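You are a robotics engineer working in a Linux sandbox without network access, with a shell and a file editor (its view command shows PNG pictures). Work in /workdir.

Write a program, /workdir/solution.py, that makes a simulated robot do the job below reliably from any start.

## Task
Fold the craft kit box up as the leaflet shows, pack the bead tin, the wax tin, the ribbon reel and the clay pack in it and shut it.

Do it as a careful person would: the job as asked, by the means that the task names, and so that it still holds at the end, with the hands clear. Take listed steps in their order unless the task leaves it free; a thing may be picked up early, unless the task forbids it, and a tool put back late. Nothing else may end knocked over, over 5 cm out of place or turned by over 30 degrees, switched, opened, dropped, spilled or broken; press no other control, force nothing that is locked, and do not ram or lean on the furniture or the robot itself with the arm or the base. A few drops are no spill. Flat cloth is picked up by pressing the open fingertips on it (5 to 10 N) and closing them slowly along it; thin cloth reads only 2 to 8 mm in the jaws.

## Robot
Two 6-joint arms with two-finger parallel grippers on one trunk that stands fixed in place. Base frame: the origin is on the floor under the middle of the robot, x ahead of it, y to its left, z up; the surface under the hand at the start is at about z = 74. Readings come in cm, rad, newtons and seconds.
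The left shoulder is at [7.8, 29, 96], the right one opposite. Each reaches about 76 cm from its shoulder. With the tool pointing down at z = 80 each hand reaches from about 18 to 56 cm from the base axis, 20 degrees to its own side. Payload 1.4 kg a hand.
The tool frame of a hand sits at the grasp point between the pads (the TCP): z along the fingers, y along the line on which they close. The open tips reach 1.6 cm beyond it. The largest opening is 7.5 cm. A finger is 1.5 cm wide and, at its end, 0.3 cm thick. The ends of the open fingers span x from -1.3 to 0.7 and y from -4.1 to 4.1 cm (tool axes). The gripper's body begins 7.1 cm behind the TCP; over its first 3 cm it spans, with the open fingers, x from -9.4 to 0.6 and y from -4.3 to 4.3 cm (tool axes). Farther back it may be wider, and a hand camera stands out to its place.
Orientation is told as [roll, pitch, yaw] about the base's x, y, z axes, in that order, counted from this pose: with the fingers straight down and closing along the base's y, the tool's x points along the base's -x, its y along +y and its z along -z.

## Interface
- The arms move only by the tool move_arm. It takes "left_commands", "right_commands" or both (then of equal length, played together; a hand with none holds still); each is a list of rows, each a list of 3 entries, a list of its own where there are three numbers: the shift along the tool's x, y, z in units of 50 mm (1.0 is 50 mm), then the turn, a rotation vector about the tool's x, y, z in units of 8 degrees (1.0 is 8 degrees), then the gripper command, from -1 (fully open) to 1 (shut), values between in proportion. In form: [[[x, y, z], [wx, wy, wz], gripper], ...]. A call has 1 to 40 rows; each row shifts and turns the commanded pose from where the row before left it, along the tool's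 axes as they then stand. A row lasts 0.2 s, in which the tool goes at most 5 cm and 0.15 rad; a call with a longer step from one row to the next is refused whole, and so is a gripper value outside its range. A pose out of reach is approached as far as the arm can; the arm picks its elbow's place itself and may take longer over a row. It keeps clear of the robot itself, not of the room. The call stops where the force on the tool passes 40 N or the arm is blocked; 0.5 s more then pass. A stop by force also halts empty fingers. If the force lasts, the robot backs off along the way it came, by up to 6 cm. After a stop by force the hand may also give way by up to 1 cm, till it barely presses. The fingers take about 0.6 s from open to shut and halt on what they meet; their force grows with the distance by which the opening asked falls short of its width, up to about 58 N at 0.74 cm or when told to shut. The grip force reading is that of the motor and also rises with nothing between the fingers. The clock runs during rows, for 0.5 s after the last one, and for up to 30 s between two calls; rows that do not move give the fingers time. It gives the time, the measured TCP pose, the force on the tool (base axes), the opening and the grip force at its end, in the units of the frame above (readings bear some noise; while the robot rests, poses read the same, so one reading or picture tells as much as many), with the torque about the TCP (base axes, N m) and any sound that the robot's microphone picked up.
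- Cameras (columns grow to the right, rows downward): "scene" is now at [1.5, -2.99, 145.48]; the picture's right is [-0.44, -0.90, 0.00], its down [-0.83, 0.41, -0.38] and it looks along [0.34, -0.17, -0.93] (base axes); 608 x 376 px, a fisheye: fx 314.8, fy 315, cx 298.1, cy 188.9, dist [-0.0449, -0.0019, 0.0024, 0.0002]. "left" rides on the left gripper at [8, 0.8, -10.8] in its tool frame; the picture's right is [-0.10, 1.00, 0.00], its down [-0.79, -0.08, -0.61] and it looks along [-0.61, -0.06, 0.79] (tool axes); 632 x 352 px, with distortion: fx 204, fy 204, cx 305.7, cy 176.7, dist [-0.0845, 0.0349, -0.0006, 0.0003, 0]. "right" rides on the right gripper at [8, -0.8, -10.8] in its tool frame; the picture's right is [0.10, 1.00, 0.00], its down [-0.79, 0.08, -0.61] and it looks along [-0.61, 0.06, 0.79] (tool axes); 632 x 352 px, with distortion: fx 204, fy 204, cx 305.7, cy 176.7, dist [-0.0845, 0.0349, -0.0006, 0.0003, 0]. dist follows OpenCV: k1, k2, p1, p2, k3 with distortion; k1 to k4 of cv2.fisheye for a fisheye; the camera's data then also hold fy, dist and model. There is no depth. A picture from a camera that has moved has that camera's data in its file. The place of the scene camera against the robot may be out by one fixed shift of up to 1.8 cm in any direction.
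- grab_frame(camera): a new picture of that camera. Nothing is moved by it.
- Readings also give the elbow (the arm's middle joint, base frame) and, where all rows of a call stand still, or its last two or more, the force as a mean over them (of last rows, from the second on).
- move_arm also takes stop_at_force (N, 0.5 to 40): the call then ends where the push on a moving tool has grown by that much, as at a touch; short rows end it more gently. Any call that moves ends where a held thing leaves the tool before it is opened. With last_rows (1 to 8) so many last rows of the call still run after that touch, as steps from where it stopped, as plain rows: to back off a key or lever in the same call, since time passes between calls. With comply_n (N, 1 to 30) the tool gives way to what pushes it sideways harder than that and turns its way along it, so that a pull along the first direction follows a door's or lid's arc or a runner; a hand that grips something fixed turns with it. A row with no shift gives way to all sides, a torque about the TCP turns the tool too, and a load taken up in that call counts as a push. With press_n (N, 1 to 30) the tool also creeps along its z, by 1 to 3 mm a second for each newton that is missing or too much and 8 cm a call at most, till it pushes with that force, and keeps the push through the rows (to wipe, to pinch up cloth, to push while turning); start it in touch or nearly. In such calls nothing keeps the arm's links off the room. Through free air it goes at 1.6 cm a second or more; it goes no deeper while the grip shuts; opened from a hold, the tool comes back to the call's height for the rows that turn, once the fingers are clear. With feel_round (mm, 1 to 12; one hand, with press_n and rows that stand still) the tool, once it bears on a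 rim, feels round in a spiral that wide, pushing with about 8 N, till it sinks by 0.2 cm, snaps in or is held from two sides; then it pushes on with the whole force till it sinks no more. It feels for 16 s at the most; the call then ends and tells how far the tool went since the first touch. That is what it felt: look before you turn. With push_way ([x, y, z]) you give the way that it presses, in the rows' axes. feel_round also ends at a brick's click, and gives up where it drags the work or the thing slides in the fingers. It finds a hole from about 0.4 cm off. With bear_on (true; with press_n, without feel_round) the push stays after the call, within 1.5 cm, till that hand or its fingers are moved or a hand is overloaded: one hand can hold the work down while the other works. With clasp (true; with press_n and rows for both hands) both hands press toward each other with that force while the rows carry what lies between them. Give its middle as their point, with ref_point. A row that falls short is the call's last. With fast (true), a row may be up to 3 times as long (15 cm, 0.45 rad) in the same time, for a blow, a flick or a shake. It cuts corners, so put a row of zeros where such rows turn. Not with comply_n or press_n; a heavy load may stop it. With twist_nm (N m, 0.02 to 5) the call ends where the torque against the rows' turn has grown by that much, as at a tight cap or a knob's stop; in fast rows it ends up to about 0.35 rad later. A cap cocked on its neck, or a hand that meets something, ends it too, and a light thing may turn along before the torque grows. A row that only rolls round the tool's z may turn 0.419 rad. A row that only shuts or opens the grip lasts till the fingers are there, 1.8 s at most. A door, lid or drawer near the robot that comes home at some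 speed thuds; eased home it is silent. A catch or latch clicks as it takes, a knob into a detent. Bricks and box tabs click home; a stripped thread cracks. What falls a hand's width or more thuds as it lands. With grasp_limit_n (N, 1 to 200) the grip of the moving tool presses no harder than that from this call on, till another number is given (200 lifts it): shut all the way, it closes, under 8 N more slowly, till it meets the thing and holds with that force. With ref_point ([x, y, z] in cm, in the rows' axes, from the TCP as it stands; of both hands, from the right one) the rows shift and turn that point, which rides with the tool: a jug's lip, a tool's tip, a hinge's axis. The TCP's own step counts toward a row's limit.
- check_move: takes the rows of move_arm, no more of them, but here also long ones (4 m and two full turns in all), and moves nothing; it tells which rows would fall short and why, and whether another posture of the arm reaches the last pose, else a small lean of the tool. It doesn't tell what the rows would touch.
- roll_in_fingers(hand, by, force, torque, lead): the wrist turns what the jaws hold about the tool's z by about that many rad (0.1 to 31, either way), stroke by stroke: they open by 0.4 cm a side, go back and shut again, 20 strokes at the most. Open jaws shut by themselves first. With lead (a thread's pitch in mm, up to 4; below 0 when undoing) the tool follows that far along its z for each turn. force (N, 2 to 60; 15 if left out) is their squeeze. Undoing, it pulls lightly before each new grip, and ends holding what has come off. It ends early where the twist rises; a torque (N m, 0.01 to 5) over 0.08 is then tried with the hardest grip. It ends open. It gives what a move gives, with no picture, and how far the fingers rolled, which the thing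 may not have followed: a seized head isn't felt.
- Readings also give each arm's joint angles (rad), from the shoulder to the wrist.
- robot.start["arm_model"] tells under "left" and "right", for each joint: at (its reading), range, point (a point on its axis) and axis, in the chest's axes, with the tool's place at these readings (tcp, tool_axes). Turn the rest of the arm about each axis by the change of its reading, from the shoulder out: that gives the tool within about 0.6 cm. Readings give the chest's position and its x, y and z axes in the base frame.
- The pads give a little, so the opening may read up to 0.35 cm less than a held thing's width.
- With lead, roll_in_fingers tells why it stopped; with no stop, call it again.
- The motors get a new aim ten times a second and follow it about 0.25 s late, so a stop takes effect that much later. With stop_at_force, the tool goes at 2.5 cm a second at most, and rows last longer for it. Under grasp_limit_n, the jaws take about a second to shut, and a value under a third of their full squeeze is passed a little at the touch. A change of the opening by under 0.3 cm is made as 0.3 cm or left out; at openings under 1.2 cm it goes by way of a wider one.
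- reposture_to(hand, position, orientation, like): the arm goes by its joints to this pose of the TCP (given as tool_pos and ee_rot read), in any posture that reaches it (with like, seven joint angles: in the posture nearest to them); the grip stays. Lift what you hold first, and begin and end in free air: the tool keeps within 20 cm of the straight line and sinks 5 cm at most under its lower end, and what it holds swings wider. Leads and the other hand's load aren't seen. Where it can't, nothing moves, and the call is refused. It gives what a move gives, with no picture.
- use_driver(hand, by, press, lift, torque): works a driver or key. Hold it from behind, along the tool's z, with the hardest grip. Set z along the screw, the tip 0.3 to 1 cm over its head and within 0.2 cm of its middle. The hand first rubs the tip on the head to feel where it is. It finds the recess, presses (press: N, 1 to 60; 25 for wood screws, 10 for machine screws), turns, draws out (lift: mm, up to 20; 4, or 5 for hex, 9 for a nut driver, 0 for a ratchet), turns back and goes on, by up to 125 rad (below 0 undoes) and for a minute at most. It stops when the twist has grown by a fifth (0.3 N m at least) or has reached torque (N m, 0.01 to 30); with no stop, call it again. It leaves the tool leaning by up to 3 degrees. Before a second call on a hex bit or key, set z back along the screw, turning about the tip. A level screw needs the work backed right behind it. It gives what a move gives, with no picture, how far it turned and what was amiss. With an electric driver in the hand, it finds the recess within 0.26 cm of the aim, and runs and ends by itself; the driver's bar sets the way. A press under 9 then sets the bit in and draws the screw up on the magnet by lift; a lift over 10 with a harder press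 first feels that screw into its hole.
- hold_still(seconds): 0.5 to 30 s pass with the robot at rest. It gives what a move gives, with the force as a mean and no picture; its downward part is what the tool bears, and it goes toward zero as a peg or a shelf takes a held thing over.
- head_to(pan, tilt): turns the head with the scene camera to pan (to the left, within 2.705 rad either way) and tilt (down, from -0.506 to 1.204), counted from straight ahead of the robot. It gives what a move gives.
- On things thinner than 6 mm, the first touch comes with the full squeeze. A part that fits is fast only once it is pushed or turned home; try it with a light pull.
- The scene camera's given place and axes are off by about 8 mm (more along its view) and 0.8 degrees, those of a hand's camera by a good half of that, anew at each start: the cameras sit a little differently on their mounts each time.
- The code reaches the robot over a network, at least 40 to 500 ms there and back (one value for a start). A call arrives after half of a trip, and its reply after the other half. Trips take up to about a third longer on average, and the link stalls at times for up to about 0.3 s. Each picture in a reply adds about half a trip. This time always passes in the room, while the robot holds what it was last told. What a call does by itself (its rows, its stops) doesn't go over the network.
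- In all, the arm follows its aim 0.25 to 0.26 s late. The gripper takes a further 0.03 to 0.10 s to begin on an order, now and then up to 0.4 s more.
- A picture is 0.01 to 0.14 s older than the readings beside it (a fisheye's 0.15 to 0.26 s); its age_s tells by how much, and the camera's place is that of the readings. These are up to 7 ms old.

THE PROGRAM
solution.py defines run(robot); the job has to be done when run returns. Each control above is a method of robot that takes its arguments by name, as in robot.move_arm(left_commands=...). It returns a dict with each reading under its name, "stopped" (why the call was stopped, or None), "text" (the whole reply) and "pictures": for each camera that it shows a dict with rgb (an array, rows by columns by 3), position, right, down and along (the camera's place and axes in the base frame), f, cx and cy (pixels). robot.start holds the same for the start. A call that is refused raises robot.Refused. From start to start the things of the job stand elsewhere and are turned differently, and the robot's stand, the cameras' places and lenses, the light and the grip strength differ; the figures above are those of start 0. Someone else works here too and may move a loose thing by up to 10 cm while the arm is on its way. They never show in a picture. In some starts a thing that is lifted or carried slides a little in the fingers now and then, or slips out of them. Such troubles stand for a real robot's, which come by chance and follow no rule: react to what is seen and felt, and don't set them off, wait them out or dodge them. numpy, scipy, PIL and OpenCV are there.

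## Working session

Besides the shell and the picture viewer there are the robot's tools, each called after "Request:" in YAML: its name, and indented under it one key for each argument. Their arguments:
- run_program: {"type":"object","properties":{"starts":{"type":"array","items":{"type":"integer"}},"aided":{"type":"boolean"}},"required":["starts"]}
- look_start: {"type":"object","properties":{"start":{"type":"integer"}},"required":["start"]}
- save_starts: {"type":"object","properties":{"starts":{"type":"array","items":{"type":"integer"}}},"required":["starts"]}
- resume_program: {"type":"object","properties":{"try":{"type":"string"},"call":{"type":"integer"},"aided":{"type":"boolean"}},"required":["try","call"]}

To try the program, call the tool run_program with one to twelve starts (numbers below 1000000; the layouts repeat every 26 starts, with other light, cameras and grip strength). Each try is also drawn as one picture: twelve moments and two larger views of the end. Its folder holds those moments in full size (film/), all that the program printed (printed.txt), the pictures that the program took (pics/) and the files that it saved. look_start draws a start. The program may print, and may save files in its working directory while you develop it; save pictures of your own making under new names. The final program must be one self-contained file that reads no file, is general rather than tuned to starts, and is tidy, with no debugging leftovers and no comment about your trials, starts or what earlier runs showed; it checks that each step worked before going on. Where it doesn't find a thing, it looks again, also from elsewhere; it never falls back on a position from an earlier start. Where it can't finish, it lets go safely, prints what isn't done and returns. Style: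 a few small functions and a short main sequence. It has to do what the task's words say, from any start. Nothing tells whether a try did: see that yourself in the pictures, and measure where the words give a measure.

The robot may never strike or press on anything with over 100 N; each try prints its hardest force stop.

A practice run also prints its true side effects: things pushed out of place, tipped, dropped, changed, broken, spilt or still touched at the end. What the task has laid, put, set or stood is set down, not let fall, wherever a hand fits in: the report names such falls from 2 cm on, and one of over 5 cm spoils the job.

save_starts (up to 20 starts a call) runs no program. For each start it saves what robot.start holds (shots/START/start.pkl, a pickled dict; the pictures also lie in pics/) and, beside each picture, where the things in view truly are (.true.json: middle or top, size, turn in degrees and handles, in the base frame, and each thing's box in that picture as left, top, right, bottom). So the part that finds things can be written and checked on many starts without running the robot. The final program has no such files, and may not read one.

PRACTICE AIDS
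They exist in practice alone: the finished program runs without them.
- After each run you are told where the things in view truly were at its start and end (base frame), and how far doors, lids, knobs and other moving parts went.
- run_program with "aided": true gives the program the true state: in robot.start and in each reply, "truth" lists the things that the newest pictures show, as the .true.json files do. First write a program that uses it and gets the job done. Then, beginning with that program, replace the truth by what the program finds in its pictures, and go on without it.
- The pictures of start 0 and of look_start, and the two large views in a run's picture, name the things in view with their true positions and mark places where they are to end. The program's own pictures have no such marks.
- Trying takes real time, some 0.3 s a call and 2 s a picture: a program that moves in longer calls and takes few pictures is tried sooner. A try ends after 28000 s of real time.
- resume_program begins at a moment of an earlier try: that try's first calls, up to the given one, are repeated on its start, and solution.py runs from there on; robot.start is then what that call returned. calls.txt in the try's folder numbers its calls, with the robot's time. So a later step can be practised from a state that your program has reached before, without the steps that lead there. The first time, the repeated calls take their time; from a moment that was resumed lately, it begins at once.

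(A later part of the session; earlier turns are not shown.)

```bash
cd /workdir; ls dev/old; cat dev/mock.py dev/mall.sh dev/sub.py dev/truth.py
```

```text
base0.py
base1.py
devlib.py
dry.py
e1.py
e10.py
e11.py
e12.py
e13.py
e14.py
e15.py
e16.py
e17.py
e18.py
e19.py
e2.py
e20.py
e21.py
e22.py
e23.py
e24.py
e25.py
e26.py
e27.py
e28.py
e29.py
e3.py
e30.py
e31.py
e32.py
e33.py
e34.py
e35.py
e4.py
e5.py
e6.py
e7.py
e8.py
e9.py
fit1.py
fit2.py
geo.py
kin.py
ops1.py
ops2.py
ops3.py
ops4.py
ops5.py
ops6.py
p1_motion.py
p2_model.py
p3_vision.py
top.py
vt.py
vz.py
# dry run without the simulator: python3 dev/mock.py "<python statements using job>" starts...
exec(open('/workdir/dev/vt.py').read())
import traceback
class Fake:
    class Refused(Exception): pass
    def __init__(s, st):
        s.start = start(st); s.r = {k: v for k, v in s.start.items() if k != 'pictures'}; s.calls = s.rows = 0; s.least = 9; s.worst = {}
        s.pose = {n: (vec(*s.r[n + '_tool_pos']), Rotation.from_euler('xyz', s.r[n + '_ee_rot']).as_matrix() @ DOWN) for n in ('left', 'right')}
    def out(s):
        for n, (p, R) in s.pose.items(): s.r[n + '_tool_pos'], s.r[n + '_ee_rot'] = p, Rotation.from_matrix(R @ DOWN).as_euler('xyz')
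        s.calls += 1; s.r['time_s'] += .9; return dict(s.r)
    def note(s, k, v, *more):
        if v < s.worst.get(k, (99,))[0]: s.worst[k] = (round(float(v), 2), s.tag, *more)
    def move_arm(s, left_commands=None, right_commands=None, **o):
        assert not (left_commands and right_commands) or len(left_commands) == len(right_commands)
        for i in range(len(left_commands or right_commands)):
            for n, rows in (('left', left_commands), ('right', right_commands)):
                if not rows: continue
                assert 1 <= len(rows) <= 40
                d, w, g = rows[i]; assert np.linalg.norm(d) <= 1 and np.linalg.norm(w) * np.radians(8) <= .15 and -1 <= g <= 1
                p, R = s.pose[n]; s.pose[n] = p + R @ vec(*d) * 5, R @ Rotation.from_rotvec(vec(*w) * np.radians(8)).as_matrix()
                s.r['text'] = ''; s.r[n + '_gripper_width'] = max((1 - g) / 2 * OPEN, s.thick)
                s.note('slack', slack(inverse(1 if n == 'left' else -1, *s.pose[n])))
            balls = [arm_balls(sd, inverse(sd, *s.pose[n]), s.r[n + '_gripper_width']) for n, sd in (('left', 1), ('right', -1))]
            s.note('apart', apart(*balls)); c = np.array([s.room.clearance(b, False) - RADII for b in balls]); i = np.unravel_index(c.argmin(), c.shape); s.note('room', c.min(), i[1], np.array(balls)[i].round())
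            s.rows += 1; s.r['time_s'] += .2
        return s.out()
    thick = .3; tag = ''
    def reposture_to(s, hand, position, orientation): s.pose[hand] = vec(*position), Rotation.from_euler('xyz', orientation).as_matrix() @ DOWN; return s.out()
    def head_to(s, **k): return s.out()
    def hold_still(s, **k): return s.out()
def mock_look(s, *arms, scene=True):
    s.looks += len(arms or s.busy()) + scene; g = s.sight.guesses[-1]; s.sight.guesses = ({},)
    s.sight.box = s.box.folded(**{k: np.float64(min(a, s.box.angles[k] + 55) if k in FLAPS else min(a, 88) if k in EARS else a) for k, a in g.items()})
Arm.miss = lambda s: np.zeros(3)
Job.look = mock_look
_sl, _ar = Job.slide, Job.arrange
def sl(s, plan, goal): s.notes.append('>%s%.0f(%d,%d,%d)' % (plan.arm.name[0], plan.cost, goal.x, goal.y, goal.yaw)); s.rig.robot.tag = 'slide'; _sl(s, plan, goal)
def ar(s, *a, **k):
    t = time.time(); n = sys._getframe(1).f_code.co_name; p = _ar(s, *a, **k); s.rig.robot.tag = n; s.slow = max(s.slow, time.time() - t)
    s.notes.append('+'.join('%s%.0f' % (x.arm.name[0], x.cost) for x in p)); return p
Job.slide, Job.arrange = sl, ar
def mock(st, **angles):
    T = LAY[st]; f = Fake(st); job = Job(f); job.notes, job.looks, job.slow = [], 0, 0
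    job.sight.box = true_box(T).folded(**angles); t = T['supplies tray']; l = [v for k, v in T.items() if 'leaflet' in k or 'stand' in k]
    f.room = job.room = Room(vec(*t['centre'][:2], t['yaw'] % 90), LEAF[st], TAB[st])
    for arm in job.rig.arms: arm.go(Way(vec(29, 28 * arm.side, TABLE + 24), DOWN, TIP, OPEN, np.zeros(3)), step=3)
    f.worst = {}; return job
TAB = pickle.load(open('/workdir/tmp/tab.pkl', 'rb'))
LEAF = pickle.load(open('/workdir/tmp/leaf.pkl', 'rb'))
if __name__ == '__main__' and len(sys.argv) > 1:
    for st in map(int, sys.argv[2:] or range(26)):
        job = mock(st); f = job.rig.robot; t = time.time(); b = job.box
        try: exec(sys.argv[1])
        except Failed as e: job.notes.append('FAILED %s' % e)
        print(st, '(%d,%d,%d)' % (b.x, b.y, b.yaw), *job.notes, '| c%d t%d p%d cpu%d/%d' % (f.calls, f.r['time_s'], job.looks, time.time() - t, job.slow), *['%s%s' % (k, v) for k, v in f.worst.items() if v[0] < {'slack': .02, 'apart': 1.5, 'room': -2}[k]], flush=True)
#!/bin/bash
cd /workdir; python3 dev/mock.py "$1" $(seq 0 12) > tmp/m1.txt 2>&1 & python3 dev/mock.py "$1" $(seq 13 25) > tmp/m2.txt 2>&1; wait; cat tmp/m1.txt tmp/m2.txt
def sub(f, *pairs):
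    p='/workdir/dev/'+f; s=open(p).read()
    for a,b in pairs:
        assert s.count(a)==1,(f,a,s.count(a)); s=s.replace(a,b)
    open(p,'w').write(s)
np.set_printoptions(legacy="1.25", precision=1, suppress=True, linewidth=200)
NAMES = {'front wall': 'front', 'wall top': 'top', 'inner wall': 'inner', 'back wall': 'back', 'left lid wing': 'left wing', 'right lid wing': 'right wing', 'lid flap': 'tuck'}
SHORT = {'front': 'F', 'top': 'T', 'inner': 'I', 'right side': 'RS', 'left side': 'LS', 'right front ear': 'rfe', 'left front ear': 'lfe', 'right back ear': 'rbe', 'left back ear': 'lbe', 'back': 'B', 'lid': 'L', 'left wing': 'lw', 'tuck': 'tk', 'right wing': 'rw', 'base': 'b'}
def true_box(T):
    b = T['craft kit box']; t = b['tilt'] if b['tilt'] > 2 else 0
    return Box(*(vec(*b['centre']) - turn(2, b['yaw'] + 90) @ vec(7.65 * (1 - np.cos(np.radians(t))) + .15*np.sin(np.radians(t)), 0, 0))[:2], (b['yaw'] + 270) % 360 - 180, {NAMES.get(n[14:], n[14:]): x['now'] - t * (n[14:] == 'back wall') for n, x in T.items() if 'now' in x}, t)
def draw(box, view, k=1, text=''):
    im = cv2.resize(view.picture['rgb'][..., ::-1], None, fx=k, fy=k, interpolation=cv2.INTER_CUBIC)
    pts, out, panel, rim = seen_edges(box.frames(), view)
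    for p, r in zip(view.pixels(pts), rim): cv2.circle(im, tuple(int(x) for x in np.round(((p + .5) * k - .5) * 8)), 7, (255, 0, 0) if r else (0, 200, 0), -1, cv2.LINE_AA, 3)
    cv2.putText(im, text, (5, 20), 0, .6, (0, 255, 0), 2); return im
```

View /workdir/start0/pics/000_scene.png

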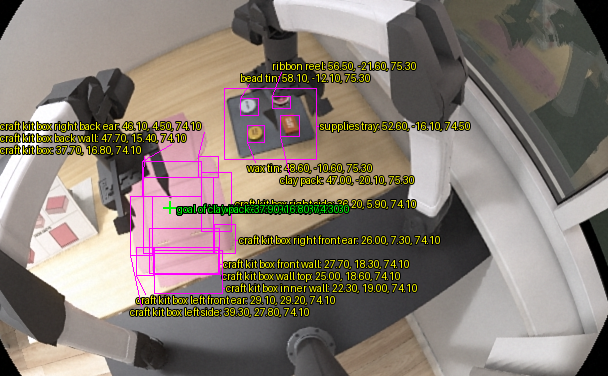

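```bash
cd /workdir/dev/old; for f in ops5.py ops6.py e32.py e33.py e34.py e35.py; do echo "=== $f"; cat $f; done
```

```text
=== ops5.py
def off_table(plan, least=1.5):
    """Adds the cost of coming near the table with anything but the fingers' ends."""
    centres, radii = plan.balls
    big = radii > 0.9
    plan.floor = (centres[:, big, 2] - radii[big]).min() - TABLE
    plan.cost += 15 * max(least - plan.floor, 0)
    return plan
def blend(a, b, t):
    return Box(*(a.origin + (b.origin - a.origin) * t)[:2], a.yaw + (b.yaw - a.yaw) * t, a.angles)
def tip_ups(arm, s, boxes):
    """Pinches a side wall of the tray and takes it through these places."""
    for u in (-2, 0, 2):
        for slant in range(-10, 51, 10):
            R = turn(1, -slant)
            b = boxes[0]; at = vec(u, s * 8.65, 2.0); back = R @ Z
            ways = [b.way(at + 7 * back, R, 4), b.way(at + 3.5 * back, R, 4), b.way(at, R, 4)]
            ways += [b.way(at, R, 0)._replace(force=-3 * Z) for b in boxes[1:]]
            yield off_table(Plan(arm, ways, abs(slant - 30) * .1, u=u, slant=slant))
def tipping(a, b):
    return [blend(a, b, min(t / 75, 1)).tilted(t, 7.65) for t in (0, 10, 20, 30, 45, 60, 75, 88)] + [b.tilted(50, 7.65)]
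EDGE = np.array([(x, 0, 1.6 - h) for h in np.arange(0, 5, .25) for x in (0.7, -1.3 - h)])
def ear_presses(box, arm, s, e):
    for flip in (0, 180):
      for pitch in range(-10, 41, 10):
        R = turn(1, -pitch) @ turn(2, flip)
        edge = (EDGE - TIP) @ (R @ DOWN).T + 1.5 * Z
        lead = (-e * edge[edge[:, 2] < 4.6, 0]).max()
        def way(a, g, w, z=1.5): return box.way(vec(e * (7.32 - a + lead), s * (8.8 - g + w / 2), z), R, w)
        ways = [way(-4, 3.6, 5, 8), way(-4, 3.6, 5), way(0, 3.6, 5), way(2.2, 3.2, 4.4), way(3.4, 2.4, 3.2), way(4.4, 1.5, 1.9), way(5, 1.35, 1.5),
                way(3, 3, 4.4), way(-1, 3.6, 5), way(-2, 3.6, 5, 8)]
        yield off_table(Plan(arm, ways, 4 * lead, flip=flip, pitch=pitch, lead=lead))
def front_grips(box, arm, then=()):
    for v in (-4, 0, 4):
        for flip in (1, -1):
            for slant in range(-40, 41, 10):
                R = turn(0, slant) @ turn(2, 90 * flip); at = vec(-7.3, v, 2.2)
                yield Plan(arm, [box.way(at + 6 * Z, R, 4), box.way(at, R, 4)] + [b.way(at, R, 4) for b in then], abs(slant) * .1, v=v, flip=flip, slant=slant)
def lid_pushes(box, arm, states):
    for v in (-3, 0, 3):
        for pitch in range(0, 41, 10):
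            ways = []; first_pitch = pitch
            for back, lid, force in states:
                pitch = first_pitch * np.interp(back + lid, [45, 100], [1, 0]); R = turn(1, -pitch)
                b = box.folded(back=back, lid=lid); corner = b.on('lid', 26.75, v, -.15)
                if back + lid < 95: at = corner + vec(1.0 + 2.2 * np.tan(np.radians(pitch)), 0, -2.2)
                else: at = b.on('lid', 24.2, v, -.15) + vec(1.0, 0, 0)
                ways.append(box.way(at, R, 0, b.frame('lid')[0] @ vec(0, 0, force)))
            first = ways[0]._replace(at=ways[0].at + box.R @ vec(2.5, 0, 0), force=np.zeros(3))
            yield Plan(arm, [first._replace(at=first.at + 8 * Z), first] + ways, first_pitch * .3, v=v, pitch=first_pitch)
def flatten(arm, plan, d=4.9, N=20):
    way = plan.notes['way']
    arm.swing(way(-d, 8, 15, 7.5)); arm.go([way(-d, 1.3, 15, 7.5), way(-d, .3, 15, 7.5, N)], step=1.3, grasp_limit_n=200)
    arm.go([way(-d, .3, 28, 5.5, N), way(-d, .3, 28, 3.6, N), way(-d, .3, 20, 2.6, N), way(-d + 1.25, .3, 0, 2.5, N, pin=False), way(-d, .3, 25, 2.6, N * .7)], step=.5)
    arm.go([way(-d, .3, 28, 4.6, N * .7), way(-d, .3, 22, 6, N * .7), way(-d, .3, 20, 7.5, N * .7)], step=.25)
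    arm.go([way(-d, 1, 20, 7.5), way(-d, 8, 10, 7.5)], step=2)
def backstops(box, arm):
    for v in (-3, 0):
        for flip in (1, -1):
            for lean in (20, 30):
                for slant in range(-40, 41, 10):
                    R = turn(1, -lean) @ turn(0, slant) @ turn(2, 90 * flip); at = vec(-8.3, v, 1.8)
                    yield Plan(arm, [box.way(at + vec(-2, 0, 7), R, 0), box.way(at - vec(1.5, 0, 0), R, 0), box.way(at, R, 0)], abs(slant) * .1, v=v, flip=flip, slant=slant, lean=lean)
def lid_pushes(box, arm, states):
    for v in (0, 3):
      for yaw in (0, 45, 90, -45, -90):
       for roll in (0, 15, -15):
        for first_pitch in range(0, 41, 10):
            ways = []
            for back, lid, force in states:
                pitch = first_pitch * np.interp(back + lid, [45, 100], [1, 0]); R = turn(0, roll) @ turn(1, -pitch) @ turn(2, yaw)
                b = box.folded(back=back, lid=lid); corner = b.on('lid', 26.75, v, -.15)
                if back + lid < 95: at = corner + vec(1.0 + 2.2 * np.tan(np.radians(pitch)), 0, -2.2)
                else: at = b.on('lid', 24.2, v, -.15) + vec(np.interp(lid, [45, 80], [1, 0]), 0, 0)
                ways.append(box.way(at, R, 0, b.frame('lid')[0] @ vec(0, 0, force)))
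            first = ways[0]._replace(at=ways[0].at + box.R @ vec(2.5, 0, 0), force=np.zeros(3))
            yield Plan(arm, [first._replace(at=first.at + 8 * Z), first] + ways, first_pitch * .3 + abs(roll) * .1, v=v, pitch=first_pitch, yaw=yaw, roll=roll)
=== ops6.py
WALLS = [p for p in PANELS if p != 'base']
def carries(box, arm, at, size, yaw, slot):
    heading = np.degrees(np.arctan2(at[1] - 30 * arm.side, at[0] - 6))
    for pitch in range(0, 46, 9):
        for a in ([heading + d for d in (0, -25, 25)] if yaw is None else [yaw + 180 * k for k in (-1, 0, 1)]):
            for b in (0, -90, 90, -20, 20):
                R, S = turn(2, a) @ turn(1, -pitch) @ DOWN, turn(2, b) @ turn(1, -pitch)
                p, q = vec(at[0], at[1], 74.4 + .35 + np.sin(np.radians(pitch))), vec(*slot, .3 + .35 + np.sin(np.radians(pitch)))
                q[:2] += S[:2, 2] * -.5; p[:2] += R[:2, 2] * .5
                ways = [Way(p + Z * z, R, TIP, size + 1, np.zeros(3)) for z in (8, 0)] + [box.way(q + z * Z, S, size + 1) for z in (8, 0)]
                yield off_table(Plan(arm, ways, .1 * pitch + .02 * abs(b), pitch=pitch, a=round(a), b=b).keep_off(box, .5, WALLS))
def lid_hooks(box, arm, states):
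    for flip in (1, -1):
        for slant in range(-40, 41, 10):
            ways = []
            for back, lid, r, lean, w, force in states:
                R = turn(1, lean) @ turn(0, slant) @ turn(2, 90 * flip)
                b = box.folded(back=back, lid=lid)
                ways.append(box.way(b.on('lid', 12.45 + r, 0, -.45), R, w, b.frame('lid')[0] @ vec(0, 0, force), finger(w, flip)))
            first = ways[0]._replace(at=ways[0].at + box.R @ vec(4, 0, -.5))
            yield off_table(Plan(arm, [first._replace(at=first.at + box.R @ vec(3, 0, 9)), first] + ways, abs(slant) * .1, flip=flip, slant=slant))
def tuck_pushes(box, arm, points):
    for flip in (1, -1):
        for slant in range(-30, 31, 10):
            R = turn(0, slant) @ turn(2, 90 * flip)
            yield off_table(Plan(arm, [box.way(vec(u, 0, z), turn(1, -35 if z < 5 else -22) @ R, 0, (F, 0, 0)) for u, z, F in points], abs(slant) * .2, flip=flip, slant=slant))
def lid_pushes(box, arm, states):
    for first_pitch in range(0, 41, 10):
        for roll in (0, -15, 15):
            ways = []
            for back, lid, r, force in states:
                R = turn(0, roll * (back + lid < 100)) @ turn(1, -first_pitch * np.interp(back + lid, [45, 100], [1, 0]))
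                b = box.folded(back=back, lid=lid)
                ways.append(box.way(b.on('lid', 12.45 + min(r, 14.3), 0, -.15), R, 7, b.frame('lid')[0] @ vec(0, 0, force), vec(.7, 0, 1.6 - 2.4 * (r > 14))))
            first = ways[0]._replace(at=ways[0].at + box.R @ vec(2.5, 0, 0))
            yield off_table(Plan(arm, [first._replace(at=first.at + 9 * Z), first] + ways, first_pitch * .3 + abs(roll), pitch=first_pitch, roll=roll))
=== e32.py
def run(robot):
    D, L, R = begin(robot); D.pic('left')
    p = cheapest(flap_plans(D.box, L, 'tuck')); way = p.notes['way']; d = 2.5; N = 22; th = 29; Lg = 3.95
    L.swing(way(-d, 7, -2, 7.5)); L.go([way(-d, 1.3, -2, 7.5), way(3.75 - d, .15, -2, 7.5, N, pin=False)], step=1.3, grasp_limit_n=200)
    D.go(L, [way(3.75 - d, .15, -2, 4.4, N, pin=False)], 'sq', step=9, still=3, grasp_limit_n=16)
    x = -2.0
    for t, w in ((10, 4.2), (20, 3.5), (30, 3.3)):
        D.go(L, [way(x, .3, t, w, N, side=3)], 't%d' % t, step=.5)
        if D.box.angles['tuck'] > 85: break
    L.go([way(x, .3, 20, 7.5, N / 2)], step=1, grasp_limit_n=200); D.go(L, [way(x, 1, 20, 7.5), way(x, 7, 0, 7.5)], 'out', step=2)
    for name in ('right wing', 'left wing'):
        flatten(L, cheapest(flap_plans(D.box, L, name))); D.log(L, name)
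    park(L); D.pic('scene')
    box = D.box; up = box.tilted(box.angles['back'], 7.65); end = Box(37, 10, 42)
    p = cheapest(tip_ups(L, 1, [up, blend(box, end, .5).tilted(18, 7.65), end])); show('down', p)
    L.swing(raised(p.ways[0], 16)); L.go(p.ways[:3], step=1.5); L.grip(0); D.log(L, 'held')
    L.go(p.ways[3:]); L.grip(4); rise(L, 22); park(L); D.pic('scene'); D.log(L, 'free')
    box = D.box; e = box.angles['back']
    states = [(e, 0, 0), (45, 0, .5), (60, 0, .7), (75, 0, 1), (89, 0, 1), (90, 15, 1.5), (90, 30, 1.5), (90, 45, 1.5), (90, 58, 1.5)]
    h, w = cheapest_pair(corner_grips(box, R), lid_pushes(box, L, states), 2); show('close', w, h)
    R.swing(raised(h.ways[0], 14)); R.go(h.ways); R.grip(0, 40); D.log(R, 'hold')
    L.swing(w.ways[0]); L.go(w.ways[1:2])
    D.go(L, w.ways[2:], 'creased'); D.go(L, w.ways[-2:3:-1], 'back')
    L.go([L.way._replace(at=L.way.at + box.R @ vec(4, 0, 4), force=0 * Z)]); D.pic('scene'); D.log(L, 'off')
=== e33.py
def pack(D, R):
    for name, size, slot in (('bead tin', 4.8, (3.1, 3.5)), ('ribbon reel', 5, (3.1, -3.5)), ('wax tin', 4.2, (-2.7, 3.5)), ('clay pack', 3.8, (-2.5, -3.5))):
        t = D.T[name]; p = cheapest(carries(D.box, R, t['centre'], size, t['yaw'] if 'clay' in name else None, slot)); show(name, p)
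        w = p.ways
        R.swing(w[0]._replace(width=7.3)); D.go(R, [w[1]._replace(width=7.3)], 'down', step=1.5)
        R.go([w[1]._replace(width=0)], step=9, still=4, grasp_limit_n=5); say(width(R), R.read('grip_force'))
        R.go([w[0]._replace(width=0)], step=1.5); R.swing(w[2]._replace(width=0)); D.go(R, [w[3]._replace(width=0, force=-2 * Z)], 'set', step=1.2)
        R.go([w[3]], step=9, still=2); R.go([w[2]], step=1.5); D.pic('right'); say(D.box.local(vec(*D.T[name]['centre'])), D.T[name]['tilt'])
def run(robot):
    D, L, R = begin(robot)
    pack(D, R); park(R); D.pic('scene'); say('CALL', D.reply['time_s'])
    box = D.box; e = box.angles['back']
    states = [(e, 0, 13, 60, 0, 0), (45, 0, 11.5, 55, 0, .5), (60, 0, 10, 48, 0, 1), (75, 2, 8.5, 40, 0, 1.5), (88, 6, 7, 37, 0, 2), (90, 20, 6, 37, 3, 3), (90, 35, 5.2, 37, 6, 3.5), (90, 50, 4.8, 37, 6.3, 4), (90, 66, 4.6, 37, 6, 4), (90, 70, 4.6, 37, 5.8, 5), (90, 80, 4.6, 37, 5.8, 12), (90, 90, 4.6, 37, 5.8, 15)]
    points = [(-10.5, 9, 0), (-9.5, 3.6, 0), (-8.2, 3.6, 0), (-11.5, 4, 0), (-11.5, 7.5, 0), (-9.5, 7.5, 0), (-8.5, 7.2, 2), (-7.5, 6.8, 3.5), (-6.6, 6.4, 4.5), (-5.8, 6.1, 4.5)]
    w = cheapest(lid_hooks(box, L, states)); h = cheapest(p.keep_from(last(w)) for p in tuck_pushes(box, R, points)); show('close', w, h)
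    R.swing(raised(h.ways[0], 14)); D.go(R, h.ways[:3], 'stop')
    L.swing(w.ways[0]); D.go(L, w.ways[1:2], 'under')
    for k in range(2, 11): D.go(L, [w.ways[k]], str(states[k - 2]))
    for k in range(3, 10):
        D.go(R, [h.ways[k]], str(points[k]))
        if k in (4, 9): D.pic('right')
    for k in range(11, 13): D.go(L, [w.ways[k]], str(states[k - 2]))
    D.pic('right'); D.go(R, [h.ways[4]], 'away'); D.go(L, w.ways[13:], 'home'); D.pic('right')
    L.grip(7); rise(L, 16); D.log(L, 'off'); D.pic('right'); rise(R, 18); park(L); park(R); D.call('hold_still', seconds=10); D.pic('scene'); D.log(L, 'end')
=== e34.py
def run(robot):
    D, L, R = begin(robot)
    box = D.box; e = box.angles['back']
    states = [(e, 0, 15, 0), (45, 0, 15, .3), (60, 1, 15, .5), (75, 3, 15, .8), (88, 6, 15, 1), (90, 18, 11.5, 1.5), (90, 32, 9, 2), (90, 45, 7, 2.5)]
    tucks = [(58, 42, 0, 3), (58, 52, 1.5, 3), (58, 68, 3, 3), (59, 85, 4.5, 3.5), (61, 104, 5, 4), (66, 106, 5, 4), (72, 106, 5, 5), (77, 106, 5, 12), (83, 106, 4, 16)]
    states += [(90, a, 7, F) for a, _, _, F in tucks] + [(90, 90, 7, 16)]
    tips = [box.folded(back=90, lid=a, tuck=t).on('tuck', 30.8, 0, -.15) for a, t, _, _ in tucks]
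    points = [(-12, 4.9, 0), (-9.5, 3.6, 0), (-8.2, 3.6, 0), (-12, 4, 0), (-12, tips[0][2] - 1.6, 0)] + [(min(p[0] - .3, -5.7), max(p[2] - 1.6, 5.4), t[2]) for p, t in zip(tips, tucks)]
    w = cheapest(lid_pushes(box, L, states)); h = cheapest(p.keep_from(last(w)) for p in tuck_pushes(box, R, points)); show('close', w, h)
    R.swing(raised(h.ways[0], 14)); D.go(R, h.ways[:3], 'stop')
    L.swing(w.ways[0]); D.go(L, w.ways[1:10], '45')
    new = D.box; w.ways = [carried(x, box, new) for x in w.ways]; h.ways = [carried(x, box, new) for x in h.ways]
    D.go(L, w.ways[10:11], '58')
    D.go(R, h.ways[3:5], 'clear')
    for k in range(len(tucks)):
        D.together({L: [w.ways[10 + k]], R: [h.ways[5 + k]]}); D.log(R, str(tucks[k])); say('      ', D.tip(L, L.way.off), L.read('ft_force'))
        if k in (0, 4, 6): D.pic('right')
    D.pic('right'); D.go(R, [h.ways[-1]._replace(force=0 * Z), h.ways[4]], 'away'); D.go(L, w.ways[-1:], 'home'); D.pic('right')
    rise(L, 16); D.log(L, 'off'); D.pic('right'); rise(R, 18); park(L); park(R); D.call('hold_still', seconds=10); D.pic('scene'); D.log(L, 'end')
=== e35.py
def run(robot):
    D, L, R = begin(robot); D.pic('left', 'right')
    park(L); park(R); D.call('head_to', pan=0.15, tilt=1.1); D.pic('scene')
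    rng = np.random.default_rng(1); box = D.box
    for arm in (L, R):
        n = 0
        for _ in range(3000):
            at = box.world(vec(rng.uniform(-10, 20), rng.uniform(-12, 12), rng.uniform(5, 14)))
            h = np.degrees(np.arctan2(at[1] - 30 * arm.side, at[0] - 6))
            Rr = turn(2, h) @ turn(1, -rng.uniform(-5, 35)) @ turn(0, rng.uniform(-25, 25)) @ turn(2, rng.uniform(-100, 100)) @ DOWN
            w = Way(at, Rr, TIP, 7.5, np.zeros(3)); p = off_table(Plan(arm, [w]))
            if p.cost > 1 or at[1] > 30: continue
            arm.swing(w); D.pic(arm.name); n += 1
            if n == 12: break
        rise(arm, 20); park(arm)
    D.pic('scene')
```

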